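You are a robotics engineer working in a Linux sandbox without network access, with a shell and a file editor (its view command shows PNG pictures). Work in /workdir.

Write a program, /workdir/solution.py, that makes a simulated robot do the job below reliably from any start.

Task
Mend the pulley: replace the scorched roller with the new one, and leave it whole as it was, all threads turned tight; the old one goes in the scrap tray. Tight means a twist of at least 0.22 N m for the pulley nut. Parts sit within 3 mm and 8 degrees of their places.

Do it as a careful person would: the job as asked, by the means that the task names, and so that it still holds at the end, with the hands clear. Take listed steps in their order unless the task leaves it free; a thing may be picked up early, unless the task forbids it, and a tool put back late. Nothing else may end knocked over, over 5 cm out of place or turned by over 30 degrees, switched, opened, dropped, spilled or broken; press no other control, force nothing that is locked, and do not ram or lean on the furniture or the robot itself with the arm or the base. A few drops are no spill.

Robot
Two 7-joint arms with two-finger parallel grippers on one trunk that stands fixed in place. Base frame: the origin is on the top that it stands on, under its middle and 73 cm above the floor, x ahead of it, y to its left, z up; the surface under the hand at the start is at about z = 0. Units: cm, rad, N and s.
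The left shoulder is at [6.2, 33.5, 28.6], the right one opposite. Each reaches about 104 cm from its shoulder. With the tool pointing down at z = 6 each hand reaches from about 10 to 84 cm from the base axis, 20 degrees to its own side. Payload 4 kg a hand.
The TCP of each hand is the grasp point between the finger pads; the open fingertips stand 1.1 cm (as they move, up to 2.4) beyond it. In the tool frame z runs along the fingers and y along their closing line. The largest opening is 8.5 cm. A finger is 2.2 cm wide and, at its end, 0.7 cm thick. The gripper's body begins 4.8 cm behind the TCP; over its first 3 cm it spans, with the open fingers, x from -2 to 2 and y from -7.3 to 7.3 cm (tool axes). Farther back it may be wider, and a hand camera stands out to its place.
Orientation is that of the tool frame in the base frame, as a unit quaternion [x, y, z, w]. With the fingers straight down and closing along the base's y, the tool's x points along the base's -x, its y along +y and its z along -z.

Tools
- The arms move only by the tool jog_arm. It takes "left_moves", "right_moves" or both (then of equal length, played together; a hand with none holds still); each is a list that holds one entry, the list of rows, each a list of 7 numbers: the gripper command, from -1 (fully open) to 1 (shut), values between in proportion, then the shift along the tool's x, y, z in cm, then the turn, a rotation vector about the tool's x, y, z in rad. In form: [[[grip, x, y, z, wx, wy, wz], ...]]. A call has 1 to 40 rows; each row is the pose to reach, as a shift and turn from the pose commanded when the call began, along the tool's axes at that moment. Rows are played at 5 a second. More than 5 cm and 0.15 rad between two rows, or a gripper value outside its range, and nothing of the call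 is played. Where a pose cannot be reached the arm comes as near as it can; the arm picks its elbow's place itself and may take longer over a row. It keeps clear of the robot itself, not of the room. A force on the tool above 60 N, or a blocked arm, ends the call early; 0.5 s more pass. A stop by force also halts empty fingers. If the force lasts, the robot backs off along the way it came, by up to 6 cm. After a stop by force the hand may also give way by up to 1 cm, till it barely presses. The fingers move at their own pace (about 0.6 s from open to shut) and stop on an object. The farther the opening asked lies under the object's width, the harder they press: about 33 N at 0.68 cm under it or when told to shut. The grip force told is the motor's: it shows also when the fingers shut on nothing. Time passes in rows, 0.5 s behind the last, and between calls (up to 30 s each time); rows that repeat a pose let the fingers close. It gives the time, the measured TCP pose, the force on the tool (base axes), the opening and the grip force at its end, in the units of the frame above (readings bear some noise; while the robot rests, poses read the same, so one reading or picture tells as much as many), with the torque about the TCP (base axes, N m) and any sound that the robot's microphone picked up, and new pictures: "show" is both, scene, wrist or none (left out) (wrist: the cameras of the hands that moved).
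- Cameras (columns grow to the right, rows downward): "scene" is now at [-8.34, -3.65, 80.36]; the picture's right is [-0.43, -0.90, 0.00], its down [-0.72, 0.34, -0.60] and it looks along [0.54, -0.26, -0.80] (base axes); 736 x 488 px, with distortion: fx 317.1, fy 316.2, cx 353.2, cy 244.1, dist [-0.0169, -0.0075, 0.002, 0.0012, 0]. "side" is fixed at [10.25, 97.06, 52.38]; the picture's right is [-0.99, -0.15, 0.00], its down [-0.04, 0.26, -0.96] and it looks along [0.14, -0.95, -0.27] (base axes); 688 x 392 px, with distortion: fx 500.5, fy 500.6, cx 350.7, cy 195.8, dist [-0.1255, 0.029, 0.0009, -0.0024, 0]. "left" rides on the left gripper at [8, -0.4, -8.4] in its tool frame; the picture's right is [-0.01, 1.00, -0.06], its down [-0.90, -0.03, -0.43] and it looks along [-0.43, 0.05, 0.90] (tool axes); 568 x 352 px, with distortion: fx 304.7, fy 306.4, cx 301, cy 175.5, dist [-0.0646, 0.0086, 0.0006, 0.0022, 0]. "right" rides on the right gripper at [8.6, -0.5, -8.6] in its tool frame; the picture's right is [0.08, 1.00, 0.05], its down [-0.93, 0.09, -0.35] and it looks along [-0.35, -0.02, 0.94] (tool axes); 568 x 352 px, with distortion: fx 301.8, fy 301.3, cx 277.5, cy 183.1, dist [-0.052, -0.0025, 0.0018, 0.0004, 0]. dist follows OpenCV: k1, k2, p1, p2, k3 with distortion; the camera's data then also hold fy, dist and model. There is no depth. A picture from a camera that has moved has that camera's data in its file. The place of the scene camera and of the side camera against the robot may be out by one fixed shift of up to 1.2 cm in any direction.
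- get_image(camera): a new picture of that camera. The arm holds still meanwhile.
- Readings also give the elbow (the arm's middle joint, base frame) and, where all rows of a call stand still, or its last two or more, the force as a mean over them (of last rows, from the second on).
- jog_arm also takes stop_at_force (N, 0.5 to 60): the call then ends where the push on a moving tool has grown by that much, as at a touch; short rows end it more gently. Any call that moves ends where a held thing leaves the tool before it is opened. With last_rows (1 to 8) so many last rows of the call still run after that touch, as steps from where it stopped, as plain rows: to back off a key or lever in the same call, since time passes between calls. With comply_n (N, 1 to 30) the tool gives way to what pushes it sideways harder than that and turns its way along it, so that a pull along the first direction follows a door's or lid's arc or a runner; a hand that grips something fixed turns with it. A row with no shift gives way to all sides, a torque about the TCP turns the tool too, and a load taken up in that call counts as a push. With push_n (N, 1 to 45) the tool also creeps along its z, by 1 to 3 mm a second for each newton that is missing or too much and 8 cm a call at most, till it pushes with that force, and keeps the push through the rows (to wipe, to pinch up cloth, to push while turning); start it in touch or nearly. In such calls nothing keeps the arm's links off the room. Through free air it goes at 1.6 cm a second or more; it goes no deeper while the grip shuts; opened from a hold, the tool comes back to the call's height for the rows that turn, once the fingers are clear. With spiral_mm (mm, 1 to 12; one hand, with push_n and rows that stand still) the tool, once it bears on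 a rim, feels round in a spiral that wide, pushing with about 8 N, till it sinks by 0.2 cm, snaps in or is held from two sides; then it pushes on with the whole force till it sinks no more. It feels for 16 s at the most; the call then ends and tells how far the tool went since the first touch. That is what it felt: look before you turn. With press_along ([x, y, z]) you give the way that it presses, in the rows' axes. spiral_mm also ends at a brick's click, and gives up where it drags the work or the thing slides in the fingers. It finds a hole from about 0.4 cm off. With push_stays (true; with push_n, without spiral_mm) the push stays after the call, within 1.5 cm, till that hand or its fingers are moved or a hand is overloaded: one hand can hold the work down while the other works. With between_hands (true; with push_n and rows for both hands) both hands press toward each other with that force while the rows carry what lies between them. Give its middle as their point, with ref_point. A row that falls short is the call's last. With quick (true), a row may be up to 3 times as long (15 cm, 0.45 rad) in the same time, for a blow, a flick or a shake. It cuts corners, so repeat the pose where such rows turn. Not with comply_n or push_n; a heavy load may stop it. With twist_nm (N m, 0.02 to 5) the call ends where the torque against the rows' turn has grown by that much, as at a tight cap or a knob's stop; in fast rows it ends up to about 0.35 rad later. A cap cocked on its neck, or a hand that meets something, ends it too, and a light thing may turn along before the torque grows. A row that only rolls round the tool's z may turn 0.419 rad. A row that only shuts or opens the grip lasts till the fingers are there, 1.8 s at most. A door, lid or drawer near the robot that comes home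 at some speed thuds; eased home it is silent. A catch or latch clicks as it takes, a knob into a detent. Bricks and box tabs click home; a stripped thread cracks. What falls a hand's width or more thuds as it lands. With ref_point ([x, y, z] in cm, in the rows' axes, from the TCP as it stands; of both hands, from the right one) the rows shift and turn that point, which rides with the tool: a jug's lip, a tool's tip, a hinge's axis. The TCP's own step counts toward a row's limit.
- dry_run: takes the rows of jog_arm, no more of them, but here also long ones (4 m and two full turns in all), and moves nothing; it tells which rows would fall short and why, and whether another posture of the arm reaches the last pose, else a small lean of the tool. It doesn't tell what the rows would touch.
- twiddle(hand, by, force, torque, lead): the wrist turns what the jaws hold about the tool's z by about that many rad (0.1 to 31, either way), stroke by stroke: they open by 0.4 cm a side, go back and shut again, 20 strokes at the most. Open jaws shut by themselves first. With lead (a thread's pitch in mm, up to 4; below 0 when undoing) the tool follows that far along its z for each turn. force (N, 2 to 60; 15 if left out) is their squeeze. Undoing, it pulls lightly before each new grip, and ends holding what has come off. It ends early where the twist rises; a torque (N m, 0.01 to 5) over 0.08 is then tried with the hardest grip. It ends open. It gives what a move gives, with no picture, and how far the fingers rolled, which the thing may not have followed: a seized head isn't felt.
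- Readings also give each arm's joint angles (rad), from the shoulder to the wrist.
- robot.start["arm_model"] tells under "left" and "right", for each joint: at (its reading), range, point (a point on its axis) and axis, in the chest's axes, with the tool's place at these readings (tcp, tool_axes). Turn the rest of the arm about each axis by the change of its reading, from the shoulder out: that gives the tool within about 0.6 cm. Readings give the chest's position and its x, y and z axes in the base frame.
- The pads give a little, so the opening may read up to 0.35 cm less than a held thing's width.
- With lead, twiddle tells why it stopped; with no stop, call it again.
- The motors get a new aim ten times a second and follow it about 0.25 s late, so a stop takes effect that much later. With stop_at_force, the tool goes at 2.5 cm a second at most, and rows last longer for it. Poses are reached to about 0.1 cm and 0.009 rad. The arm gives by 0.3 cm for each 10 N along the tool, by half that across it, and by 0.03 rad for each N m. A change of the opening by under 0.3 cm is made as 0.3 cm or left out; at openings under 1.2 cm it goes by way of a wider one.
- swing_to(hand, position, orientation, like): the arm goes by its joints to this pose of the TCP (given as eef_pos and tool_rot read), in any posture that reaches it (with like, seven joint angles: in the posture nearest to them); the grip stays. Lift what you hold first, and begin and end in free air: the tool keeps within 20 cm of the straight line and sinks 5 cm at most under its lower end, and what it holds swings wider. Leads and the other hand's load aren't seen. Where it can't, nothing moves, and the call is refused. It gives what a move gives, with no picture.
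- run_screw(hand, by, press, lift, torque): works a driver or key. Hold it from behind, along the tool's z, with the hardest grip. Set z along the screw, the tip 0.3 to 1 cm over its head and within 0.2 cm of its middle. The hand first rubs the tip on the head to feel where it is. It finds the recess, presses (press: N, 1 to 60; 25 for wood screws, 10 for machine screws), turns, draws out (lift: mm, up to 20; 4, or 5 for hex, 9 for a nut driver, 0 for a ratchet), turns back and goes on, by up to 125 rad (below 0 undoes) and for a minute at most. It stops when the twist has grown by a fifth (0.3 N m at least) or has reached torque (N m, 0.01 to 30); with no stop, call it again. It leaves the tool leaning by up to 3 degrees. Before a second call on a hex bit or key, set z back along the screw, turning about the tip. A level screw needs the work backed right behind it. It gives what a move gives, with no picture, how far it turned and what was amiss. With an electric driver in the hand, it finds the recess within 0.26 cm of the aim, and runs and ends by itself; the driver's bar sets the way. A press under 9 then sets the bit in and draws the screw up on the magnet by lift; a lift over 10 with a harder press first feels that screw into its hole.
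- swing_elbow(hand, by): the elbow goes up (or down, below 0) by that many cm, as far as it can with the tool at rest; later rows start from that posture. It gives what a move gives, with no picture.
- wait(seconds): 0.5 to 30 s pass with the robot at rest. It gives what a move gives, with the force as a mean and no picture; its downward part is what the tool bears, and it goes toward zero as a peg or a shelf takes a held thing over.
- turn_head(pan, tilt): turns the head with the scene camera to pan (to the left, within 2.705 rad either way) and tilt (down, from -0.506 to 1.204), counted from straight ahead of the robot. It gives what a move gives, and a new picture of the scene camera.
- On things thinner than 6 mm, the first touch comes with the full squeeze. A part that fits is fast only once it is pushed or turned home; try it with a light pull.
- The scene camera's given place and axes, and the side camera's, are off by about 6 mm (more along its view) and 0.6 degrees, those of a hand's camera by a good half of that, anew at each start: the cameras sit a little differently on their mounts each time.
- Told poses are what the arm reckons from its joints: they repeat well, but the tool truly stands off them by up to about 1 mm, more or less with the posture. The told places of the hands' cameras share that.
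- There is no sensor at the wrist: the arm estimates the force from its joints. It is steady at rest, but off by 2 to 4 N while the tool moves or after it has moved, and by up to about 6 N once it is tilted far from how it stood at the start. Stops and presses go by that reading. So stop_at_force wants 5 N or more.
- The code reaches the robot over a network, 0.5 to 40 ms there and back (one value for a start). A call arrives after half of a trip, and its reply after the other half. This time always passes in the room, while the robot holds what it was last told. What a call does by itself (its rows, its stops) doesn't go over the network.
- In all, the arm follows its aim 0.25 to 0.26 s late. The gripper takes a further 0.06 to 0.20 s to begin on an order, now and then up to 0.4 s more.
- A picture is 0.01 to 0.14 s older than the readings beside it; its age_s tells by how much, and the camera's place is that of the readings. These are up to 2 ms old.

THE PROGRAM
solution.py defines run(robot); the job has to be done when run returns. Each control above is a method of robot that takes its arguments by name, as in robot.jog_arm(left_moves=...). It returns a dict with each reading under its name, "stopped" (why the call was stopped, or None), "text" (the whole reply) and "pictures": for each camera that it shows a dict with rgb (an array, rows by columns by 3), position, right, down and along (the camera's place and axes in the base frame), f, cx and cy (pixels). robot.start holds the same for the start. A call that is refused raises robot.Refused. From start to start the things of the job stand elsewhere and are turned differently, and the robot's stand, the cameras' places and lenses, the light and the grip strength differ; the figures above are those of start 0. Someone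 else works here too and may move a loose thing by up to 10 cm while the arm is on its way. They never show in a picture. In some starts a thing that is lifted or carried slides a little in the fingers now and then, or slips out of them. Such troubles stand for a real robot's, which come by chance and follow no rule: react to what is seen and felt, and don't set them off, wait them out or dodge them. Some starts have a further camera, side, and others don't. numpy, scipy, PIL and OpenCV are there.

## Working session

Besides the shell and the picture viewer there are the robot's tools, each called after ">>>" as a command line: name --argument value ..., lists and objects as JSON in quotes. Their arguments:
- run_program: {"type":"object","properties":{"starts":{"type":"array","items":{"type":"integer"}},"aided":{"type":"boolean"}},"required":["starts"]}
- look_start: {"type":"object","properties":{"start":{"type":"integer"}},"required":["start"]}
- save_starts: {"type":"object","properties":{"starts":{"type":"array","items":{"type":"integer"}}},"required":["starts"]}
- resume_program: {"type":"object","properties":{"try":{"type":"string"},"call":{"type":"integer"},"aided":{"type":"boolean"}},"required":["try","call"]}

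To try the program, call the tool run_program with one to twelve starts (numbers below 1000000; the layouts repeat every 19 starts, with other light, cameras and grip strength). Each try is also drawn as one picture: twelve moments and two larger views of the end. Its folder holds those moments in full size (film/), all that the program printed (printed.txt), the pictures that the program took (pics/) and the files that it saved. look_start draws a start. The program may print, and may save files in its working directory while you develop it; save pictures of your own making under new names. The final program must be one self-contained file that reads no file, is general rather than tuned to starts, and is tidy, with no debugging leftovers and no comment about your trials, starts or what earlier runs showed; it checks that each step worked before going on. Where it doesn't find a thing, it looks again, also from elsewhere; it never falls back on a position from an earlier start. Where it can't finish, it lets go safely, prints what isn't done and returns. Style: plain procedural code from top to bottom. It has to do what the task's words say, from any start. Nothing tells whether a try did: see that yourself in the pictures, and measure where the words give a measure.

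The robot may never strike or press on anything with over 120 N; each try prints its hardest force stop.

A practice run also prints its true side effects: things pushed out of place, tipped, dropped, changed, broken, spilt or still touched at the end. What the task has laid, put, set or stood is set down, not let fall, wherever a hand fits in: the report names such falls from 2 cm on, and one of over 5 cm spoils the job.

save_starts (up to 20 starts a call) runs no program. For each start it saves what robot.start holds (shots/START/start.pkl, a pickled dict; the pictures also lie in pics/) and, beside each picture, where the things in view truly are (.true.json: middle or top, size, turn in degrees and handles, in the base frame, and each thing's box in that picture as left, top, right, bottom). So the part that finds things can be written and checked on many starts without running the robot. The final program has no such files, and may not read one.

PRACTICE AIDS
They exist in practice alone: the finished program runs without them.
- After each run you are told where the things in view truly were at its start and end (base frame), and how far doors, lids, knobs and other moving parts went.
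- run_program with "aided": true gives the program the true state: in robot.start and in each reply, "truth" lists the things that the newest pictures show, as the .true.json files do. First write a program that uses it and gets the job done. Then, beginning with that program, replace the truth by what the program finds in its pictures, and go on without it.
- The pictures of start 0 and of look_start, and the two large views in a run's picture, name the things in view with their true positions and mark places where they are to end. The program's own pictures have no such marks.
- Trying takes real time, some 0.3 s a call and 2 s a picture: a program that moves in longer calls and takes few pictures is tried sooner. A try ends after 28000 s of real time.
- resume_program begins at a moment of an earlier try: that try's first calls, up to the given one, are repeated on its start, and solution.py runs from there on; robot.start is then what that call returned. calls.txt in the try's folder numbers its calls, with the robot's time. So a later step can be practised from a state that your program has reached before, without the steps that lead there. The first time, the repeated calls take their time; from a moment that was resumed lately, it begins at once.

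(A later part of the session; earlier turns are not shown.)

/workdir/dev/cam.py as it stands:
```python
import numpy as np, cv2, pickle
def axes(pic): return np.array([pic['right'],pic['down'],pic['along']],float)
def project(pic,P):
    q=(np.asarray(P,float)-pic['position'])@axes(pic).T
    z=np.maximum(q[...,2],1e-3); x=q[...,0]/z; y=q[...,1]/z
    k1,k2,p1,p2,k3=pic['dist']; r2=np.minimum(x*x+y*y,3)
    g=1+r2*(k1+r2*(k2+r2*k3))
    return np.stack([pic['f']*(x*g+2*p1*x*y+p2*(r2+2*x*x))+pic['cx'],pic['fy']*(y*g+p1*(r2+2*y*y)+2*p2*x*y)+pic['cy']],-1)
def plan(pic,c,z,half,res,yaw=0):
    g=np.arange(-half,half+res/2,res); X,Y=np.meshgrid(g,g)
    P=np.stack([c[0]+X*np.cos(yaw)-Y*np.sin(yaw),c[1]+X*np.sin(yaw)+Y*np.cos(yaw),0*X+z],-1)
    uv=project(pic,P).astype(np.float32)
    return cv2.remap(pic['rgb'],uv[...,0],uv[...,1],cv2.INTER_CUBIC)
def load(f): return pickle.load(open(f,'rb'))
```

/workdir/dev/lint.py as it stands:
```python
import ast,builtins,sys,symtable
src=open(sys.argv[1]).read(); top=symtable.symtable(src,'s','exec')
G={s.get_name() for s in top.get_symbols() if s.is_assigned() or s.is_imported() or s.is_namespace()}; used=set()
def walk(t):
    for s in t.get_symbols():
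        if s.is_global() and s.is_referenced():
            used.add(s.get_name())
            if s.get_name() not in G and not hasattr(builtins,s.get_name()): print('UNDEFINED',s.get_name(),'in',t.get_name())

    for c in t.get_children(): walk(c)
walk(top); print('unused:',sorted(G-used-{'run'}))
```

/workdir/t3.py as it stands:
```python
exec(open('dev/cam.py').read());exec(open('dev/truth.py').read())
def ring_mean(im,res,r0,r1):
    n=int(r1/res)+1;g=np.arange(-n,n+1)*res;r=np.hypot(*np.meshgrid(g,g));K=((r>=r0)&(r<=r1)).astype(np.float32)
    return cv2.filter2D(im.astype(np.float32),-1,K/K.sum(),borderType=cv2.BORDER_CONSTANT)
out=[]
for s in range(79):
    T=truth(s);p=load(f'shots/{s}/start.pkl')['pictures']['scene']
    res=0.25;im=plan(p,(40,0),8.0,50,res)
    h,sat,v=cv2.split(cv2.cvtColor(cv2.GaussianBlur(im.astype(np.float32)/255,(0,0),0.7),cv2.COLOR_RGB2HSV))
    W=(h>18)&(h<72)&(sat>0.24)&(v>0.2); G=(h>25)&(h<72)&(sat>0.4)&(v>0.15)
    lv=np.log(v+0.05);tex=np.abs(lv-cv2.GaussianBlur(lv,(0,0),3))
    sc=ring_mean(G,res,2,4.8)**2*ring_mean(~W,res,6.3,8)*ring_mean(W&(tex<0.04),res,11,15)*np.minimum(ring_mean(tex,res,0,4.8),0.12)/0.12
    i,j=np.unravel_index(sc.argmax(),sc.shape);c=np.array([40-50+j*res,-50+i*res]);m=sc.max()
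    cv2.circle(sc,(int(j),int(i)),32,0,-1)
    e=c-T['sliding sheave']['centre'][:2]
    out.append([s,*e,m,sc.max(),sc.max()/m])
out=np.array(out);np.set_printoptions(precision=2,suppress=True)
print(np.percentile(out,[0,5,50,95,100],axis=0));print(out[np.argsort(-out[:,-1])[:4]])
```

```bash
cd /workdir && cat src/60_steps.py src/90_run.py dev/trace.py dev/resume.py
```

```text
# ---------------------------------------------------------------- handling

def grip(name, narrowest, widest=None, squeeze=SQUEEZE):
    """Close the fingers; they have to stop at the thing's width."""
    width = jaws(narrowest * job.scale - np.clip(0.68 * squeeze / job.arm.strength, 0.28, 0.8))
    if reading("grasp_force") < 8 or not narrowest * job.scale - 0.25 < width < (widest or narrowest) * job.scale + 0.22:
        jaws(max(width, narrowest * job.scale) + 0.45)
        raise Failed(f"the fingers did not close on the {name}")
    job.arm.held, job.arm.held_width = name, width


def let_go(width):
    job.arm.held = None
    jaws(width)


def grip_part(name, squeeze=SQUEEZE):
    part = STACK[name]
    grip(name, part.width, part.width * 1.155 if name == "nut" else None, squeeze)
    if name != "nut":
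        job.widths[name] = job.arm.held_width


def open_for(name):
    return STACK[name].width * job.scale + (1.4 if name == "nut" else 1.1)


def drawn_back(width):
    """How much the fingertips draw back as the fingers open."""
    return 5.7 - np.sqrt(5.7 ** 2 - ((width - 1.25) / 2) ** 2)


def seat_height(name):
    """The fingertips' height when they hold a part that has slid down the shaft as far as it goes."""
    return job.top - ((LEAD_IN if name == "nut" else STACK[name].depth) - STACK[name].hold) * job.scale


def reach_down(pose):
    """Go down to a pose where nothing should be in the way."""
    for _ in range(3):
        move(pose, step=0.5, touch=10)
        if measured()[2] < pose[2] + 0.2:
            return
    raise Failed("something is in the fingers' way")


def set_down(pose):
    """Carry the held thing to a pose, lower it till it rests, and let go."""
    name = job.arm.held
    travel(pose + [0, 0, 1.5, 0, 0])
    height = feel_down(pose[2] - 2.0, step=0.25)
    if height is None:
        raise Failed(f"there is nothing to set the {name} on")
    move(at_height(height + 0.03), free=False)
    job.places[name], job.yaws[name] = np.r_[pose[:2], height], pose[3]
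    job.astray.discard(name)
    let_go(job.arm.held_width + 1.1)


def park():
    name = job.arm.held
    place = job.parking[name if name in STACK else "new roller"]
    height = floor_at(place) + (STACK[name].hold if name in STACK else ROLLER_RADIUS) * job.scale
    set_down(best_pose([np.r_[place, height, yaw, 0.0] for yaw in ANY_YAW]))


def straddle(name, pose):
    """Put the open fingers round a part that lies on something, at the height for holding it."""
    part = STACK[name]
    travel(pose + [0, 0, part.height + 0.5, 0, 0], width=open_for(name))
    touched = feel_down(pose[2] - 1.7, step=0.3)
    if touched is None:
        raise Failed(f"there is nothing where the {name} was seen")
    touched += drawn_back(open_for(name)) - drawn_back(part.width * job.scale)
    floor = np.clip(pose[2], touched - 0.3, touched)
    move(at_height(touched + 0.15 if name == "plate" else floor + part.hold * job.scale - 0.03), free=False)


def bring_back(name, place):
    """Take a part that has got elsewhere to its parking place."""
    def fingers_land_free(yaw):
        return on_map(job.bench.bare, place[:2] + np.outer([-0.6, 0.6], open_for(name) * unit(yaw + TURN / 4))).all()

    yaws = [yaw for yaw in ANY_YAW if fingers_land_free(yaw)] or ANY_YAW
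    straddle(name, best_pose([np.r_[place, yaw, 0.0] for yaw in yaws]))
    grip_part(name)
    park()


def take_centred(name):
    """Pick a part up with its bore on the tool's axis: one pinch centres it, a second one crosswise holds it.

    Gives the hand's pose for putting it over the shaft."""
    for _ in range(3):
        place, spin = locate_part(name)
        if name not in job.astray and apart(place, job.places[name]) < 1.5:
            break
        bring_back(name, place)
    else:
        raise Failed(f"the {name} does not stay where it is put")
    yaw = job.yaws[name]
    straddle(name, best_pose([np.r_[place, yaw + side * TURN / 4, 0.0] for side in (-1, 1)]))
    height = job.arm.goal[2]
    grip_part(name)
    first = measured()
    let_go(open_for(name))
    move(at_height(height + 0.3), [*place[:2], height + 0.3, yaw], [*place[:2], height, yaw])
    grip_part(name)
    off_axis = (first - measured())[:2] @ unit(yaw)
    yaw = work_yaw()
    if name == "plate":
        yaw += wrap(measured()[3] + job.spin - spin - yaw, TURN / 3)
    return np.r_[job.centre - off_axis * unit(yaw), job.top + STACK[name].hold + 0.9, yaw, 0.0]


def grip_on_shaft(name):
    travel([*job.centre, job.top + 0.8, work_yaw()], width=open_for(name))
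    reach_down(at_height(seat_height(name)))
    return grip_part(name)


def fell_on_shaft(name):
    """Whether a part that slipped from the fingers is on the shaft; if so, it is held."""
    if name not in job.astray:
        return False
    try:
        grip_on_shaft(name)
    except Failed:
        return False
    job.astray.discard(name)
    del job.places[name]
    return True


# ---------------------------------------------------------------- the nut

def feel_centre():
    """Closed on the nut, the hand is drawn to the shaft's axis along the closing line."""
    pose = measured()
    closing = unit(pose[3] + TURN / 4)
    job.centre = job.centre + closing * (closing @ (pose[:2] - job.centre))


def pulley_turn():
    """How far the whole pulley has turned on the board, as seen past the fingers."""
    shot, turns = picture(), np.arange(-0.6, 0.6, 0.01)
    contrasts = [notch_contrasts(shot, np.r_[job.centre, job.spin + turn, job.scale], floor_at(job.centre))
                 for turn in turns]
    scores = (np.maximum(contrasts, 0) ** 2).sum(1)
    note("turn", turns[scores.argmax()], scores.max())
    return turns[scores.argmax()] if scores.max() > 0.1 else 0.0


def loosen():
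    """The first stroke: press down so that the pulley stays put, and harder if it goes along all the same."""
    last = wrist_angle(job.arm.goal, job.arm.goal[3]) + STROKE
    for press in (0.5, 0.6, 0.6):
        move(at_height(job.arm.goal[2] - press), free=False)
        for _ in range(4):
            roll(0.3)
            turn = pulley_turn()
            if turn > 0.1:
                roll(-turn)
                break
        else:
            move(at_height(measured()[2]), free=False)
            roll(last - wrist_angle(job.arm.goal, job.arm.goal[3]), 0.07)
            return
    raise Failed("the pulley turns along with its nut")


def unscrew():
    """Turn the nut stroke by stroke till a light pull lifts it."""
    first, rise = bearing(job.centre) + np.pi - STROKE / 2, PITCH * STROKE / TURN
    for squeeze in (SQUEEZE, 3 * SQUEEZE):
        travel([*job.centre, job.top + 0.8, first], width=open_for("nut"))
        height = job.top - 0.82 * job.scale
        flange = feel_down(height, step=0.4)
        height = height if flange is None else flange + 0.2
        for stroke in range(11):
            move([*job.centre, min(height + stroke * rise, seat_height("nut") - rise), first])
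            grip_part("nut", squeeze)
            feel_centre()
            roll(STROKE, rise) if stroke else loosen()
            feel_centre()
            before = measured()[2]
            move(at_height(before + 0.35), hold=1, free=False)
            if measured()[2] > before + 0.22:
                return
            move(at_height(before), free=False)
            let_go(open_for("nut"))
            roll(-STROKE)
    raise Failed("the nut does not come off")


def tighten_stroke():
    """Turn in small steps till the nut's corners force the jaws apart, which takes the grip's whole twist."""
    narrowest, tight = reading("opening"), False
    move(at_height(measured()[2] - 0.5), free=False)
    for _ in range(20):
        roll(-STROKE / 20, -0.003)
        narrowest = min(narrowest, reading("opening"))
        forced = reading("opening") > narrowest + 0.11 and narrowest < STACK["nut"].width * job.scale + 0.14
        tight = forced or (reading("ft_torque")[2] > TIGHT and pulley_turn() < -0.08)
        if tight:
            break
    move(at_height(measured()[2]), free=False)
    return tight


def screw_on():
    """Run the nut down from the top of its thread and tighten it."""
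    first, sink = bearing(job.centre) + np.pi + STROKE / 2, PITCH * STROKE / TURN
    height = seat_height("nut")
    move(at_height(job.top + 0.8), [*job.centre, job.top + 0.8, first], width=open_for("nut"))
    job.spin += pulley_turn()
    for stroke in range(13):
        move([*job.centre, max(height - stroke * sink, job.top - 1.0 * job.scale), first])
        grip_part("nut")
        feel_centre()
        if stroke < 2:
            move(at_height(measured()[2] - 0.12), free=False)
        if stroke < QUICK_STROKES:
            roll(-STROKE, -sink)
        elif tighten_stroke():
            break
        feel_centre()
        let_go(open_for("nut"))
        roll(STROKE)
    else:
        raise Failed("the nut does not get tight")
    twist = reading("grasp_force") * STACK["nut"].width * job.scale / np.sqrt(3) / 100
    note("twist", twist)
    let_go(open_for("nut"))
    move([*job.centre, job.top + 0.5, job.arm.goal[3]])
    jaws(1.5 * job.scale)
    nut_top = feel_down(job.top - 1.0)
    note("nut top", nut_top - job.top)
    if nut_top is None or abs(job.top - nut_top - (STACK["nut"].depth - STACK["nut"].height) * job.scale) > 0.25:
        raise Failed("the nut is not down on its seat")
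    if twist < TIGHT:
        raise Failed("the grip is too weak to tighten the nut")


# ---------------------------------------------------------------- the steps of the job

def take_off(name):
    if name in job.places and not fell_on_shaft(name):
        bring_back(name, locate_part(name)[0])
        return
    if name == "plate" and not job.arm.held:
        contrast, fit = fit_plate(look_down(job.centre), job.centre, floor_at(job.centre), 2, [job.scale])
        note("plate", contrast, fit, job.centre, np.degrees(job.spin), np.degrees(fit[2]))
        if contrast > 0.28:
            job.spin += wrap(fit[2] - job.spin, TURN / 3)
    if not job.arm.held:
        unscrew() if name == "nut" else grip_on_shaft(name)
    move(at_height(job.top + 2.5), step=1.0, free=False)
    picture()
    park()


def feel_into_place(**options):
    jog([rows_for([job.arm.goal])[0][:1] + [0.0] * 6] * 3, push_n=6, **options)
    forget_aim()


def put_on(name):
    seat = seat_height(name)
    if not fell_on_shaft(name):
        pose = take_centred(name)
        picture()
        travel(pose)
        picture()
        height = feel_down(seat - 0.6, step=0.25)
        if height is not None and height > job.top + (STACK[name].hold - 0.4) * job.scale:
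            move(at_height(height + 0.05), free=False)
            feel_into_place(spiral_mm=4)
            height = feel_down(seat - 0.6)
        if name == "plate":
            for turn in (0.03, -0.03, 0.06, -0.06, 0.1, -0.1):
                if height is not None and seat + 0.35 < height < seat + 2:
                    move(at_height(height + 0.2), [*job.arm.goal[:2], height + 0.2, pose[3] + turn], free=False)
                    height = feel_down(seat - 0.6)
        note("seated", name, None if height is None else height - seat)
        if height is None or height > seat + 0.35:
            raise Failed(f"the {name} does not go onto its seat")
        move(at_height(height + 0.02), free=False)
        del job.places[name]
    let_go(open_for(name))


def seat_pose():
    place, outward = seat_places()[job.seat] + [0, 0, 0.08], job.spin + job.seat * TURN / 6
    return best_pose([np.r_[place, outward + turn, 0.0] for turn in (0, np.pi)])


def take_roller(name):
    """Pick a loose roller up by its ends; first lay it down if it stands, or move it if it is hemmed in."""
    for _ in range(4):
        roller = locate_roller(name)
        ends, across = roller_grips(roller)
        by_ends = bool(ends) and crowding(best_pose(ends)) < crowding(best_pose(across)) + 25
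        pose, width = (best_pose(ends), ROLLER_LENGTH) if by_ends else (best_pose(across), 2 * ROLLER_RADIUS)
        go_near(backed_off(pose, 3), width=width * job.scale + 1)
        reach_down(pose)
        grip(name, width)
        if by_ends or name == "old roller":
            return
        if roller.stands:
            set_down(best_pose([np.r_[place[:2], floor_at(place) + 1.1 * job.scale, yaw, 1.0]
                                for place in (job.parking[name], roller.place) for yaw in ANY_YAW]))
        else:
            park()
    raise Failed(f"the {name} cannot be taken by its ends")


def scrap_old_roller():
    good, dark = look_at_seats()
    if good.sum() != 5:
        raise Failed("five good rollers are not to be seen")
    job.seat = int(good.argmin())
    if "old roller" not in job.places or dark[job.seat]:
        pose = seat_pose()
        travel(pose + [0, 0, 2.5, 0, 0], width=SEAT_OPENING * job.scale + 0.2)
        reach_down(pose)
        grip("old roller", ROLLER_LENGTH)
    else:
        take_roller("old roller")
    locate_tray()
    place = job.tray.mean(0)
    set_down(best_pose([np.r_[place, floor_at(place) + radius_of("old roller"), yaw, 0.0] for yaw in ANY_YAW]))
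    shot = locate_tray()
    seen = roller_candidates(shot, "old roller", job.places["old roller"], 7)
    note("in tray", seen)
    if not any(in_tray(place) > 0.3 for place in seen):
        job.astray.add("old roller")
        raise Failed("the old roller is not in the tray")


def seat_new_roller():
    if "new roller" in job.astray and look_at_seats()[0].all():
        return
    take_roller("new roller")
    pose = seat_pose()
    travel(pose + [0, 0, 2.5, 0, 0])
    height = feel_down(pose[2] - 0.6, step=0.25)
    note("roller seated", None if height is None else height - pose[2])
    if height is None or height > pose[2] + 0.6:
        raise Failed("the new roller does not go into its seat")
    move(at_height(height + 0.08), free=False)
    let_go(SEAT_OPENING * job.scale + 0.1)
    job.places["new roller"] = pose[:3]
    job.astray.add("new roller")
    if not look_at_seats()[0].all():
        raise Failed("the new roller is not in its seat")


def attempt(step, *what):
    """Do a step; after a mishap, put down what is held and begin the step again."""
    for tries_left in range(2, -1, -1):
        try:
            if job.arms and job.arm.held:
                park()
            return step(*what)
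        except Failed as trouble:
            print(f"Trouble: {trouble}.")
            note("TROUBLE", trouble)
            picture()
            if not tries_left:
                raise


def run(robot):
    vars(job).update(robot=robot, now=robot.start, arms={}, places={}, yaws={}, widths={}, astray=set())
    try:
        attempt(survey)
        seen = candidates(job.overview, "new roller", job.centre)
        job.places["new roller"] = seen[0] if seen else np.r_[job.centre, job.top]
        for name in STACK:
            attempt(take_off, name)
        refine_scale()
        attempt(scrap_old_roller)
        attempt(seat_new_roller)
        for name in reversed(STACK):
            attempt(put_on, name)
        screw_on()
        print("The pulley is mended.")
    except Failed as trouble:
        print(f"Not done: {trouble}.")
    look_down(job.centre, 15)


# ---- dev tracing
import pickle as _pk, sys as _sys, time as _time
_N=[0]; _T={}
def _who():
    f=_sys._getframe(2); n=[]
    while f and len(n)<3:
        if f.f_code.co_name not in('move','run','<lambda>','_run','_jog2','<module>','_run_code','_run_module_as_main','run_path','_run_module_code'): n.append(f.f_code.co_name)
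        f=f.f_back
    return '<'.join(n)
class _Spy:
    def __init__(s,r): s._r=r; s.start=r.start; s.Refused=r.Refused; s.log=open('trace.txt','w'); s.n=0
    def __getattr__(s,name):
        f=getattr(s._r,name)
        def g(**kw):
            s.n+=1
            r=f(**kw); who=_who()
            if name=='get_image':
                d=dict(r['pictures'][kw['camera']]); d.update(truth=r.get('truth'),who=who,pose=measured(),fix=job.arm.camera_fix if kw['camera']==job.arm.name else np.zeros(6),held=job.arm.held,
                    state={k:v for k,v in vars(job).items() if k not in('robot','now','bench','overview')})
                fn='p%03d_%s.pkl'%(s.n,'_'.join(who.split('<')[1:])); _pk.dump(d,open(fn,'wb'))
                print(s.n,'PIC',fn,file=s.log)
                for t in r.get('truth') or []:
                    if 'centre' not in t or 'tilt' not in t or t['name'] in('pulley leaflet','pulley board'): continue
                    nm=t['name']
                    if nm=='roller':
                        if 4<t['centre'][2]<7.6: continue
                    v=(t['centre'],t['yaw'],t['tilt']); o=_T.get(nm)
                    if o is None or np.abs(np.subtract(o[0],v[0])).max()>0.15 or abs(o[1]-v[1])>2 or abs(o[2]-v[2])>2:
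                        _T[nm]=v; print('      TRUE',nm,*v,file=s.log)
            elif name!='dry_run':
                h=job.arm.name; old=job.now; job.now=r; m=measured(); job.now=old
                ex=[l for l in r['text'].split('\n') if not l.startswith(('time','left_','right_','chest','head','left joints','right joints','stopped','stops so far'))]
                print(s.n,r['time'],h[0],who.replace('jog<',''),'[%.2f %.2f %.2f] %.1f'%(*m[:3],np.degrees(m[3])),'F',*r[h+'_wrist_force'],'T',r[h+'_ft_torque'][2],'w',r[h+'_opening'],round(r[h+'_grasp_force']),'q%.1f %.1f %.1f e%.0f'%(*r[h+'_joint angles'][2::2],r[h+'_elbow'][2]),(r['stopped'] or '').split('): ')[-1][:50],' / '.join(ex)[:200],file=s.log)
            s.log.flush()
            return r
        return g
def _fmt(x):
    if isinstance(x,SimpleNamespace): return _fmt(list(vars(x).values()))
    if isinstance(x,(list,tuple,np.ndarray)): return '['+' '.join(map(_fmt,x))+']'
    return '%.2f'%x if isinstance(x,(float,np.floating)) else str(x)
def note(*a):
    print('   #',job.robot.n,*map(_fmt,a),file=job.robot.log)
_run=run
def run(robot):
    t=_time.time()
    try: _run(_Spy(robot))
    finally: _pk.dump({k:v for k,v in vars(job).items() if k not in('robot','now')},open('job.pkl','wb'))
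    print('real %.0f s, cpu %.0f'%(_time.time()-t,_time.process_time()))

def shoulder(hand=None): return np.array([6.2,33.5 if (hand or job.arm.name)=='left' else -33.5])
def restore(robot,folder,pic=None,held=None,width=None):
    import pickle,glob
    vars(job).update(pickle.load(open('/workdir/runs/'+folder+'/job.pkl','rb')))
    if pic: vars(job).update(pickle.load(open(glob.glob('/workdir/runs/%s/p%03d*'%(folder,pic))[0],'rb'))['state'])
    job.robot,job.now=robot,robot.start; forget_aim()
    job.arm.held=held; job.arm.held_width=reading('opening'); job.arm.width=0 if held else reading('opening')
```

View /workdir/start0/pics/000_scene.png

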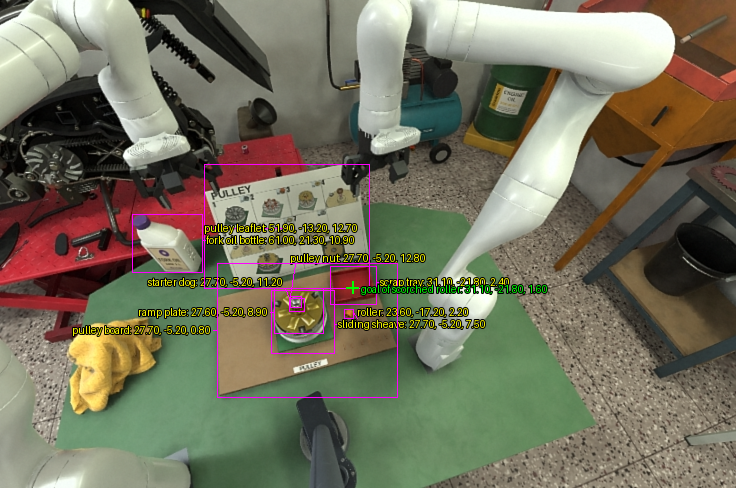

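```bash
cd /workdir && ls runs | tail -20; ls runs/022_start23 | head -80; cat tv.sh build.sh exp.sh dev/lib.py dev/sub.py; grep "#" runs/022_start23/trace.txt | cut -c1-200
```

```text
013_start2
013_start4
013_start8
014_start20
014_start22
014_start24
014_start25
014_start26
014_start28
014_start29
014_start30
015_start24
016_start24
017_start24
018_start24
019_start24
020_start31
021_start31
022_start23
022_start31
calls.txt
film
film.png
job.pkl
p003_find_pulley_survey.pkl
p005_survey_attempt.pkl
p007_survey_attempt.pkl
p019_pulley_turn_loosen.pkl
p021_pulley_turn_loosen.pkl
p023_pulley_turn_loosen.pkl
p025_pulley_turn_loosen.pkl
p079_take_off_attempt.pkl
p089_take_off_attempt.pkl
p099_take_off_attempt.pkl
p109_take_off_attempt.pkl
p116_look_down_take_off.pkl
p121_take_off_attempt.pkl
p128_look_down_look_at_seats.pkl
p133_look_down_locate_tray.pkl
p140_look_down_locate_tray.pkl
p142_look_down_locate_roller.pkl
p144_locate_roller_take_roller.pkl
p146_locate_roller_take_roller.pkl
p148_locate_roller_take_roller.pkl
p150_look_down_search.pkl
p152_look_down_locate_roller.pkl
p154_locate_roller_take_roller.pkl
p156_locate_roller_take_roller.pkl
p158_locate_roller_take_roller.pkl
p160_look_down_locate_roller.pkl
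p162_locate_roller_take_roller.pkl
p164_locate_roller_take_roller.pkl
p166_locate_roller_take_roller.pkl
p168_look_down_locate_roller.pkl
p170_locate_roller_take_roller.pkl
p172_locate_roller_take_roller.pkl
p174_locate_roller_take_roller.pkl
p176_look_down_search.pkl
p178_look_down_locate_roller.pkl
p180_locate_roller_take_roller.pkl
p182_locate_roller_take_roller.pkl
p184_locate_roller_take_roller.pkl
p186_look_down_locate_roller.pkl
p188_locate_roller_take_roller.pkl
p193_attempt.pkl
p195_look_down_locate_roller.pkl
p197_locate_roller_take_roller.pkl
p199_locate_roller_take_roller.pkl
p201_locate_roller_take_roller.pkl
p203_look_down_search.pkl
p205_look_down_locate_roller.pkl
p207_locate_roller_take_roller.pkl
p212_attempt.pkl
p214_look_down_locate_roller.pkl
p216_locate_roller_take_roller.pkl
p218_look_down_search.pkl
p220_look_down_locate_roller.pkl
p222_locate_roller_take_roller.pkl
p224_locate_roller_take_roller.pkl
p226_locate_roller_take_roller.pkl
p228_look_down_locate_roller.pkl
p230_locate_roller_take_roller.pkl
p232_locate_roller_take_roller.pkl
p234_locate_roller_take_roller.pkl
p236_look_down_locate_roller.pkl
p238_locate_roller_take_roller.pkl
p240_locate_roller_take_roller.pkl
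p242_locate_roller_take_roller.pkl
p244_look_down_search.pkl
p246_look_down_locate_roller.pkl
p248_locate_roller_take_roller.pkl
p250_locate_roller_take_roller.pkl
p252_locate_roller_take_roller.pkl
p254_look_down_locate_roller.pkl
p256_locate_roller_take_roller.pkl
p258_locate_roller_take_roller.pkl
p260_locate_roller_take_roller.pkl
p262_look_down_locate_roller.pkl
p264_locate_roller_take_roller.pkl
p266_locate_roller_take_roller.pkl
#!/bin/bash
# tv.sh run from to : compact trace between call numbers
awk -v a=$2 -v b=$3 '/^[0-9]/{n=$1} n>=a&&n<=b' /workdir/runs/$1*/trace.txt | sed -E 's/ q-?[0-9.]+ -?[0-9.]+ -?[0-9.]+ e[0-9]+//; s/the force on the tool changed.*/TOUCH/; s/^([0-9]+) [0-9.]+ [lr] /\1 /; s/ T -?[0-9.]+//' | cut -c1-140
#!/bin/bash
cd /workdir; cat src/*.py dev/trace.py > solution.py; python dev/lint.py solution.py
#!/bin/bash
cd /workdir; cat src/[0-8]*.py dev/resume.py dev/$1.py dev/trace.py > solution.py; python dev/lint.py solution.py
import glob,pickle,sys
for f in sorted(glob.glob('/workdir/src/*.py')): exec(compile(open(f).read(),f,'exec'))
sys.path.insert(0,'/workdir/dev')
from truth import truth
def load(f): return pickle.load(open(f,'rb'))
def startof(f): return int(f.split('_start')[1].split('/')[0])
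def tr(s):
    t=truth(s); k=(t['sliding sheave']['size'][0]+t['sliding sheave']['size'][2])/26.1
    return t,k
def save(name,ims,cols):
    ims=[np.clip(i*255,0,255).astype(np.uint8) if i.dtype!=np.uint8 else i for i in ims]
    ims=[np.dstack([i]*3) if i.ndim==2 else i for i in ims]
    H=max(i.shape[0] for i in ims);W=max(i.shape[1] for i in ims)
    ims=[cv2.copyMakeBorder(np.ascontiguousarray(i),0,H-i.shape[0],0,W-i.shape[1],0) for i in ims]
    while len(ims)%cols: ims.append(ims[0]*0)
    cv2.imwrite(name,np.vstack([np.hstack(ims[i:i+cols]) for i in range(0,len(ims),cols)])[...,::-1])
np.set_printoptions(suppress=True,linewidth=200)
job.arm=SimpleNamespace(name='left')
def shoulder(hand=None): return np.array([6.2,33.5 if (hand or job.arm.name)=='left' else -33.5])
def sub(p,a,b):
    p='/workdir/src/'+p; s=open(p).read(); assert s.count(a)==1,(s.count(a),a); open(p,'w').write(s.replace(a,b))
def subdef(p,name,b):
    import re
    p='/workdir/src/'+p; s=open(p).read(); m=re.search(r'^def '+name+r'\(.*?(?=^\n\n(?:def |# ---)|\Z)',s,re.S|re.M); assert m,name
    tail=s[m.end():] or '\n\n'
    open(p,'w').write(s[:m.start()]+(b.strip('\n')+'\n'+tail if b else tail[2:]))
   # 12 survey [31.13 0.98] 12.03 24.13 0.93 [0.23 -0.17 -0.14] [27.13 15.48] [39.13 12.48] [37.13 18.48] [26.63 -26.77] [24.38 -32.77] [32.38 28.73]
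   # 19 turn 0.00 0.51
   # 21 turn 0.01 0.42
   # 23 turn 0.00 0.39
   # 25 turn 0.01 0.48
   # 116 plate 0.51 [31.18 0.93 0.42 0.93] [31.18 0.92] 24.13 24.27
   # 126 scale 93.24 93.25 [0.24 -0.16 -0.11]
   # 128 seats [0.22 0.21 0.21 0.22 0.00 0.31] [1.00 1.00 1.00 1.00 0.28 1.00]
   # 140 in tray [[35.25 -17.67 2.15] [38.70 -23.67 2.15] [32.40 -23.07 2.15]]
   # 142 new roller [0.31 [28.58 2.28 8.25] False 0.71]
   # 144 new roller [0.46 [28.40 -0.22 8.25] False 2.01]
   # 146 new roller [0.39 [28.85 2.90 8.25] False 1.09]
   # 152 new roller [0.56 [33.99 -1.13 6.71] False 0.93]
   # 154 new roller [0.47 [34.60 2.04 6.71] False 0.48]
   # 156 new roller [0.59 [34.29 2.34 6.71] False 1.99]
   # 160 new roller [0.54 [28.23 -0.25 6.71] False 2.03]
   # 162 new roller [0.41 [28.88 2.89 6.71] False 1.13]
   # 164 new roller [0.56 [28.40 -0.34 6.71] False 2.03]
   # 168 new roller [0.56 [28.54 2.76 6.71] False 0.93]
   # 170 new roller [0.37 [28.58 -0.51 6.71] False 1.78]
   # 172 new roller [0.55 [28.75 2.79 6.71] False 0.95]
   # 178 new roller [0.50 [28.54 2.71 6.71] False 0.86]
   # 180 new roller [0.37 [28.52 -0.52 6.71] False 1.80]
   # 182 new roller [0.58 [28.72 2.80 6.71] False 0.93]
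   # 186 new roller [0.55 [33.99 -0.99 6.71] False 0.97]
   # 188 new roller [0.53 [34.30 -1.26 6.71] False 0.92]
   # 192 TROUBLE something is in the fingers' way
   # 195 new roller [0.33 [28.78 2.30 8.25] False 0.76]
   # 197 new roller [0.47 [28.39 -0.18 8.25] False 2.02]
   # 199 new roller [0.37 [29.23 2.77 8.25] False 1.11]
   # 205 new roller [0.55 [34.00 -1.13 6.71] False 0.94]
   # 207 new roller [0.53 [34.30 -1.27 6.71] False 0.90]
   # 211 TROUBLE something is in the fingers' way
   # 214 new roller [0.39 [33.98 1.88 8.25] False 0.37]
   # 216 new roller [0.25 [32.20 3.11 8.25] False 0.44]
   # 220 new roller [0.56 [28.14 -0.53 6.71] False 2.02]
   # 222 new roller [0.47 [28.17 2.67 6.71] False 2.56]
   # 224 new roller [0.62 [28.46 2.96 6.71] False 0.92]
   # 228 new roller [0.59 [28.20 -0.35 6.71] False 2.02]
   # 230 new roller [0.39 [28.89 2.89 6.71] False 1.16]
   # 232 new roller [0.56 [28.39 -0.34 6.71] False 2.05]
   # 236 new roller [0.47 [34.00 -0.95 6.71] False 0.93]
   # 238 new roller [0.46 [34.53 2.13 6.71] False 0.49]
   # 240 new roller [0.61 [34.27 2.36 6.71] False 1.99]
   # 246 new roller [0.51 [34.33 2.23 6.71] False 2.02]
   # 248 new roller [0.45 [34.39 -0.62 6.71] False -0.63]
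   # 250 new roller [0.58 [33.95 -1.17 6.71] False 0.93]
   # 254 new roller [0.55 [28.19 -0.46 6.71] False 2.00]
   # 256 new roller [0.41 [28.90 2.90 6.71] False 1.19]
   # 258 new roller [0.55 [28.39 -0.37 6.71] False 2.04]
   # 262 new roller [0.56 [28.59 2.88 6.71] False 0.92]
   # 264 new roller [0.37 [28.59 -0.49 6.71] False 1.79]
   # 266 new roller [0.55 [28.75 2.78 6.71] False 0.94]
   # 272 new roller [0.44 [22.41 -13.07 1.68] True -13.07]
   # 274 new roller [0.66 [22.44 -13.06 1.68] True -13.06]
   # 284 new roller [0.50 [31.90 28.94 0.71] False 1.01]
   # 286 new roller [0.60 [31.92 28.87 0.71] False 1.01]
   # 292 roller seated 0.13
   # 296 seats [0.21 0.20 0.21 0.26 0.35 0.26] [1.00 1.00 1.00 1.00 1.00 1.00]
   # 298 plate 0.43 [27.14 15.35 0.54 0.93] 31.06
   # 311 seated plate -0.05
   # 315 spacer 0.82 [24.48 -32.77 -0.45]
   # 330 seated spacer -0.00
   # 334 dog 0.66 [26.63 -26.77 -0.45]
   # 347 seated dog -0.10
   # 351 washer 0.70 [39.23 12.38 0.75]
   # 364 seated washer -0.03
   # 368 nut 0.70 [37.03 18.58 0.75]
   # 381 seated nut -0.15
   # 385 turn 0.00 0.67
   # 453 turn 0.00 0.55
   # 455 twist 0.42
   # 460 nut top -0.24
```

```bash
cd /workdir && cat dev/t3.py dev/truth.py; ls runs/014_start20 runs/013_start2; ls shots | wc -l; ls shots/23 shots/23/pics; cat shots/23/pics/*scene*.true.json | head -c 2500
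```

```text
exec(open('dev/lib.py').read())
import time
job.places={}; job.astray=set()
for d in sorted(glob.glob('runs/01[34]_start*')):
    t,k=tr(startof(d+'/')); c=np.array(t['sliding sheave']['centre']); top=c[2]+6.05*k
    S=[load(f) for f in sorted(glob.glob(d+'/p*over.pkl')+glob.glob(d+'/p*near.pkl'))]
    try: fit_pulley([(s,fit_plate(s,c,8.0,2.5,np.arange(0.8,1.2,0.04))[1],8.0) for s in S],top)
    except Failed: job.arm.camera_fix=np.zeros(6); job.centre=c[:2]
    job.scale=k; job.board=top-12.1*k; job.arm.board_colour=board_colour(S[0]); o=d[-7:]
    for s in [S[0]]+[load(f) for f in sorted(glob.glob(d+'/p*roller.pkl'))]:
        s['fix']=job.arm.camera_fix; r=[x for x in s['truth'] if x['name']=='roller' and x['centre'][2]<4][0]; t0=time.time()
        F=sorted([fit_roller(s,'new roller',p) for p in roller_candidates(s,'new roller',np.r_[job.centre,job.board+k],30)],key=lambda f:-f.score); f=F[0]
        o+=' | %s %s %s'%(np.round([g.score for g in F],2),(f.place-r['centre'])[:2].round(1),'S' if f.stands else round(wrap(np.degrees(f.yaw)-r['yaw']-90,180)))
    print(o,'%.1f'%(time.time()-t0))
import json,glob
def truth(s):
    th={}
    for f in sum([glob.glob(f'/workdir/shots/{q}/pics/*.true.json') for q in range(s%19,79,19)],[]):
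        for t in json.load(open(f))['things']:
            if 'centre' in t: th[t['name']+('_in' if t['name']=='roller' and t['centre'][2]>4 else '')]=t
    return th
runs/013_start2:
calls.txt
film
film.png
p003_over.pkl
p004_a.pkl
p006_near.pkl
p008_near.pkl
p009_.pkl
p011_roller.pkl
p013_roller.pkl
pics
printed.txt
solution.py
trace.txt

runs/014_start20:
calls.txt
film
film.png
p004_over.pkl
p005_a.pkl
p007_near.pkl
p009_near.pkl
p010_.pkl
p012_roller.pkl
p014_roller.pkl
pics
printed.txt
solution.py
trace.txt
79
shots/23:
pics
start.pkl

shots/23/pics:
000_left.json
000_left.png
000_left.true.json
000_right.json
000_right.png
000_right.true.json
000_scene.json
000_scene.png
000_scene.true.json
000_side.json
000_side.png
000_side.true.json
{"time_s": 0.0, "things": [{"name": "roller", "centre": [22.4, -13.1, 1.5], "size": [1.9, 1.4, 1.9], "yaw": -94.0, "tilt": 90, "foot_top_z": [0.8, 2.2], "box": [423, 234, 432, 245]}, {"name": "roller", "centre": [31.5, 4.2, 5.8], "size": [1.9, 1.4, 1.9], "yaw": 84.0, "tilt": 4, "foot_top_z": [4.8, 6.8]}, {"name": "roller", "centre": [28.5, 2.8, 5.8], "size": [1.9, 1.4, 1.9], "yaw": 144.0, "tilt": 4, "foot_top_z": [4.8, 6.8]}, {"name": "ramp plate", "centre": [31.1, 0.9, 7.7], "size": [10.9, 10.8, 1.5], "yaw": -96.0, "tilt": 0, "foot_top_z": [6.9, 8.4], "handles": [[31.2, 0.9, 7.9]], "box": [325, 175, 380, 224]}, {"name": "starter dog", "centre": [31.2, 0.9, 9.8], "size": [2.9, 2.9, 0.8], "yaw": -96.0, "tilt": 0, "foot_top_z": [9.4, 10.2], "box": [343, 186, 359, 200]}, {"name": "bronze spacer", "centre": [31.2, 0.9, 8.9], "size": [2.2, 2.2, 0.9], "yaw": -96.0, "tilt": 0, "foot_top_z": [8.4, 9.4]}, {"name": "thrust washer", "centre": [31.2, 0.9, 10.4], "size": [2.5, 2.5, 0.5], "yaw": -96.0, "tilt": 0, "foot_top_z": [10.2, 10.7], "box":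 [345, 185, 357, 197]}, {"name": "pulley nut", "centre": [31.2, 0.9, 11.2], "size": [2.3, 2.3, 1.1], "yaw": -96.0, "tilt": 0, "foot_top_z": [10.6, 11.8], "box": [345, 183, 357, 195]}, {"name": "scrap tray", "top": [35.1, -17.5, 1.2], "size": [10.9, 8.9], "yaw": 133.0}, {"name": "heat paint can", "centre": [56.0, -39.6, 9.8], "size": [6.2, 6.2, 20.5], "yaw": 105.0, "tilt": 0, "foot_top_z": [-0.4, 20.1], "box": [494, 19, 548, 112]}, {"name": "welding rod box", "centre": [41.2, -41.0, 8.3], "size": [8.4, 4.4, 17.5], "yaw": 119.0, "tilt": 0, "foot_top_z": [-0.4, 17.1], "box": [510, 80, 581, 167]}, {"name": "scrap tray", "centre": [35.1, -17.5, 2.0], "size": [11.7, 9.7, 2.3], "yaw": 133.0, "tilt": 0, "foot_top_z": [0.8, 3.1], "box": [402, 150, 470, 216]}, {"name": "sliding sheave", "centre": [31.2, 0.9, 6.4], "size": [13.0, 13.0, 11.2], "yaw": -96.0, "tilt": 0, "foot_top_z": [0.8, 12.1], "box": [323, 182, 387, 242]}, {"name": "pulley leaflet", "centre": [57.0, -1.8, 12.7], "size": [41.7, 19.1, 26.3], "yaw": -96.0, "tilt": 0, "foot_top_z": [-0.4, 25.9], "box": [237, -3, 451, 156]}, {"name": "pulley board", "centre": [31.2, 0.9, 0.4], "size": [46.7, 28.7, 1.5], "yaw": -96.0, "tilt": 0, "foot_top_z": [-0.4, 1.1], "box": [241, 152, 472, 284]}]}
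```

View /workdir/runs/022_start23/film.png

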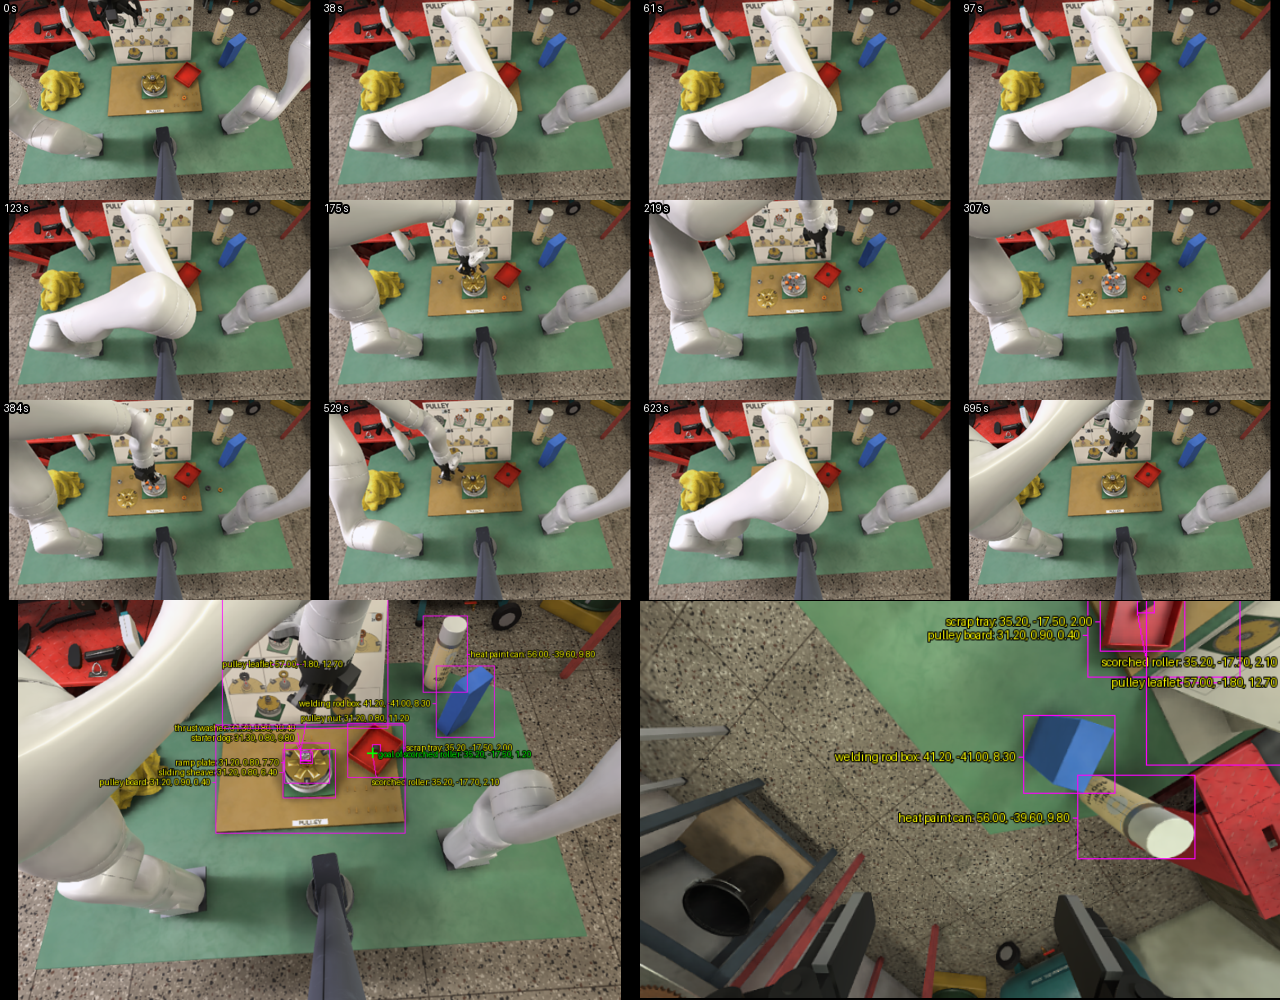

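```bash
cd /workdir && grep -n "seated nut" runs/022_start31/trace.txt; awk '/seated nut/{f=1} f' runs/022_start31/trace.txt | head -48 | sed -E 's/ q-?[0-9.]+ -?[0-9.]+ -?[0-9.]+ e[0-9]+//' | cut -c1-130; echo; awk '/seated nut/{f=1} f' runs/022_start23/trace.txt | head -28 | sed -E 's/ q-?[0-9.]+ -?[0-9.]+ -?[0-9.]+ e[0-9]+//' | cut -c1-130
```

```text
302:   # 244 seated nut 0.12
   # 244 seated nut 0.12
245 397.5 l put_on<attempt [26.61 1.25 13.03] 33.0 F -1.1 -0.1 -0.5 T -0.14 w 1.91 46  
246 398.6 l jaws<let_go [26.61 1.25 13.02] 33.0 F -1.3 -0.2 -0.9 T -0.13 w 3.35 0  
247 404.9 l screw_on [26.58 1.21 14.02] -117.2 F -0.7 -1.6 -0.3 T 0.0 w 3.31 0  
248 PIC p248_pulley_turn_screw_on.pkl
      TRUE pulley nut [26.6, 1.2, 13.3] -87.0 0
   # 248 turn -0.01 0.58
249 405.7 l screw_on [26.57 1.21 12.92] -116.9 F -0.3 -0.3 0.4 T -0.12 w 3.35 0  
250 407.5 l jaws<grip [26.58 1.21 12.92] -116.9 F -0.5 0.0 0.6 T -0.1 w 2.22 83  
251 408.2 l screw_on [26.58 1.21 12.92] -116.9 F -0.9 0.6 3.0 T -0.11 w 2.22 83  
252 412.1 l roll<screw_on [26.62 1.23 12.82] 2.7 F -2.2 1.3 3.1 T 0.02 w 2.22 82  
253 413.0 l jaws<let_go [26.60 1.23 12.69] 2.7 F -1.4 0.3 -0.1 T -0.04 w 3.35 0  
254 416.4 l roll<screw_on [26.58 1.17 12.71] -117.0 F -0.4 0.3 -1.8 T -0.06 w 3.35 0  
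255 417.2 l screw_on [26.57 1.20 12.80] -117.3 F -0.5 0.2 -1.7 T -0.12 w 3.35 0  
256 418.7 l jaws<grip [26.56 1.20 12.81] -117.3 F -0.6 0.2 -1.7 T -0.13 w 2.22 82  
257 419.4 l screw_on [26.56 1.20 12.81] -117.3 F -1.0 0.6 0.8 T -0.12 w 2.22 82  
258 422.8 l roll<screw_on [26.63 1.25 12.70] 2.6 F -3.3 2.5 0.2 T -0.16 w 2.22 82  
259 423.7 l jaws<let_go [26.62 1.20 12.62] 3.1 F -0.6 -0.1 -0.8 T -0.18 w 3.35 0  
260 427.2 l roll<screw_on [26.63 1.15 12.55] -117.1 F -0.3 -0.8 0.0 T -0.12 w 3.39 0  
261 427.9 l screw_on [26.54 1.24 12.64] -117.1 F -0.5 -0.9 0.1 T -0.18 w 3.35 0  
262 429.4 l jaws<grip [26.57 1.23 12.65] -117.1 F -0.4 -0.8 0.2 T -0.15 w 2.22 82  
263 432.8 l roll<screw_on [26.57 1.25 12.57] 2.7 F -6.5 -1.5 0.2 T -0.05 w 2.22 82  
264 434.1 l jaws<let_go [26.60 1.25 12.58] 2.7 F -1.5 -1.1 -0.5 T -0.08 w 3.39 0  
265 437.7 l roll<screw_on [26.57 1.16 12.64] -117.2 F -0.9 0.2 -1.2 T -0.12 w 3.35 0  
266 438.4 l screw_on [26.60 1.22 12.56] -117.1 F -0.8 0.2 -0.8 T -0.13 w 3.35 0  
267 439.9 l jaws<grip [26.59 1.22 12.60] -117.1 F -0.8 -0.1 -0.9 T -0.14 w 2.22 82  
268 443.3 l roll<screw_on [26.61 1.24 12.51] 2.6 F -4.0 -0.9 -1.9 T -0.2 w 2.22 82  
269 444.2 l jaws<let_go [26.64 1.24 12.52] 3.1 F -0.3 0.0 -0.8 T -0.26 w 3.35 0  
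270 447.8 l roll<screw_on [26.52 1.17 12.48] -116.9 F -1.0 -1.2 -0.5 T -0.26 w 3.35 0  
271 448.5 l screw_on [26.55 1.25 12.48] -117.1 F -0.7 -0.8 -0.3 T -0.23 w 3.35 0  
272 450.0 l jaws<grip [26.59 1.20 12.51] -117.1 F -1.6 -0.8 -0.2 T -0.03 w 2.22 82  
273 453.4 l roll<screw_on [26.66 1.26 12.43] 2.7 F -5.3 3.1 0.1 T -0.14 w 2.22 83  
274 454.7 l jaws<let_go [26.69 1.23 12.44] 2.9 F -0.8 -0.1 0.2 T 0.06 w 3.35 0  
275 458.3 l roll<screw_on [26.54 1.21 12.36] -117.1 F -1.0 -0.7 -0.8 T -0.05 w 3.35 0  
276 459.0 l screw_on [26.57 1.28 12.36] -117.1 F -1.0 -0.7 -0.9 T -0.03 w 3.35 0  
277 460.9 l jaws<grip [26.60 1.27 12.39] -117.1 F -0.4 -0.5 -0.6 T -0.01 w 2.22 82  
278 464.3 l roll<screw_on [26.59 1.27 12.32] 2.9 F -4.9 1.6 -0.3 T -0.09 w 2.22 82  
279 465.2 l jaws<let_go [26.65 1.25 12.31] 2.9 F -1.6 0.5 -1.3 T -0.21 w 3.39 0  
280 468.7 l roll<screw_on [26.63 1.19 12.29] -117.2 F -1.5 -0.6 0.1 T -0.12 w 3.35 0  
281 469.4 l screw_on [26.57 1.30 12.28] -117.1 F -1.1 -1.2 0.2 T -0.1 w 3.35 0  
282 471.0 l jaws<grip [26.62 1.28 12.31] -117.2 F -0.4 -1.4 0.4 T -0.12 w 2.22 82  
283 474.3 l roll<screw_on [26.60 1.25 12.22] 2.7 F -4.2 1.0 -0.4 T -0.12 w 2.22 82  
284 475.2 l jaws<let_go [26.64 1.26 12.19] 2.7 F -1.5 0.4 -0.6 T -0.12 w 3.35 0  
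285 478.7 l roll<screw_on [26.58 1.14 12.25] -116.9 F -1.0 0.6 -0.8 T -0.15 w 3.35 0  
286 479.4 l screw_on [26.59 1.24 12.21] -117.1 F -1.1 0.4 -0.7 T -0.05 w 3.35 0  
287 481.1 l jaws<grip [26.59 1.24 12.24] -117.1 F -1.0 0.6 -0.5 T -0.12 w 2.22 83  
288 481.9 l tighten_stroke<screw_on [26.59 1.24 12.23] -117.1 F -3.4 2.5 12.1 T -0.12 w 2.22 82  
289 482.6 l roll<tighten_stroke [26.59 1.24 12.23] -128.9 F -3.7 0.6 11.4 T -0.04 w 2.22 82  

   # 381 seated nut -0.15
382 570.7 l put_on<attempt [31.18 0.95 11.52] 37.9 F -3.0 0.0 2.6 T -0.13 w 1.76 32  
383 571.6 l jaws<let_go [31.28 0.93 11.50] 37.9 F -1.2 -0.4 1.0 T -0.19 w 3.2 0  
384 577.9 l screw_on [31.25 0.93 12.81] -111.8 F -0.1 1.0 2.0 T 0.12 w 3.2 0  
385 PIC p385_pulley_turn_screw_on.pkl
      TRUE pulley nut [31.2, 0.8, 11.8] 158.0 0
   # 385 turn 0.00 0.67
386 578.7 l screw_on [31.16 0.93 11.68] -111.9 F -0.5 0.3 1.3 T 0.13 w 3.2 0  
387 580.3 l jaws<grip [31.15 0.94 11.69] -111.9 F -2.9 0.6 2.0 T 0.13 w 2.05 54  
388 581.0 l screw_on [31.15 0.94 11.69] -111.9 F -3.5 1.3 4.0 T 0.12 w 2.05 53  
389 584.9 l roll<screw_on [31.11 0.89 11.60] 8.0 F -4.1 -0.3 4.2 T -0.19 w 2.05 54  
390 586.2 l jaws<let_go [31.12 0.89 11.60] 8.0 F -0.2 -0.1 2.8 T -0.23 w 3.2 0  
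391 589.8 l roll<screw_on [31.20 0.94 11.46] -111.8 F 0.0 -0.4 0.2 T -0.1 w 3.2 0  
392 590.5 l screw_on [31.22 0.95 11.60] -112.2 F 0.1 -0.3 0.1 T 0.06 w 3.2 0  
393 592.1 l jaws<grip [31.18 0.95 11.61] -112.2 F 0.1 -0.2 0.1 T 0.02 w 2.05 54  
394 592.9 l screw_on [31.18 0.95 11.60] -112.2 F -0.5 -0.1 2.6 T 0.03 w 2.05 54  
395 596.4 l roll<screw_on [31.08 0.88 11.48] 8.0 F -5.9 0.7 4.1 T 0.0 w 2.05 54  
396 598.2 l jaws<let_go [31.13 0.89 11.53] 7.8 F -0.7 -1.2 2.8 T -0.02 w 3.2 0  
397 601.8 l roll<screw_on [31.13 0.87 11.37] -111.8 F 0.5 0.0 0.1 T 0.18 w 3.2 0  
398 602.5 l screw_on [31.12 0.91 11.45] -111.8 F 0.0 -0.9 0.5 T -0.01 w 3.2 0  
399 604.1 l jaws<grip [31.14 0.90 11.46] -111.8 F 0.0 -0.4 0.7 T -0.02 w 2.05 54  
400 607.8 l roll<screw_on [31.16 0.90 11.32] 7.7 F -4.0 2.0 1.6 T -0.07 w 2.05 54  
401 608.9 l jaws<let_go [31.21 0.90 11.34] 8.3 F -1.2 1.2 0.8 T 0.04 w 3.2 0  
402 612.4 l roll<screw_on [31.19 0.85 11.38] -111.8 F 1.0 -0.1 0.4 T 0.04 w 3.2 0  
403 613.1 l screw_on [31.17 0.88 11.34] -112.2 F 0.8 -0.2 0.5 T 0.07 w 3.2 0  
404 614.6 l jaws<grip [31.16 0.88 11.37] -111.6 F 0.8 0.0 0.6 T 0.01 w 2.05 54  
405 618.1 l roll<screw_on [31.16 0.91 11.26] 8.0 F -1.5 1.3 3.5 T -0.08 w 2.05 54  
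406 619.1 l jaws<let_go [31.16 0.90 11.26] 8.0 F 0.4 0.7 3.1 T -0.11 w 3.2 0  
```

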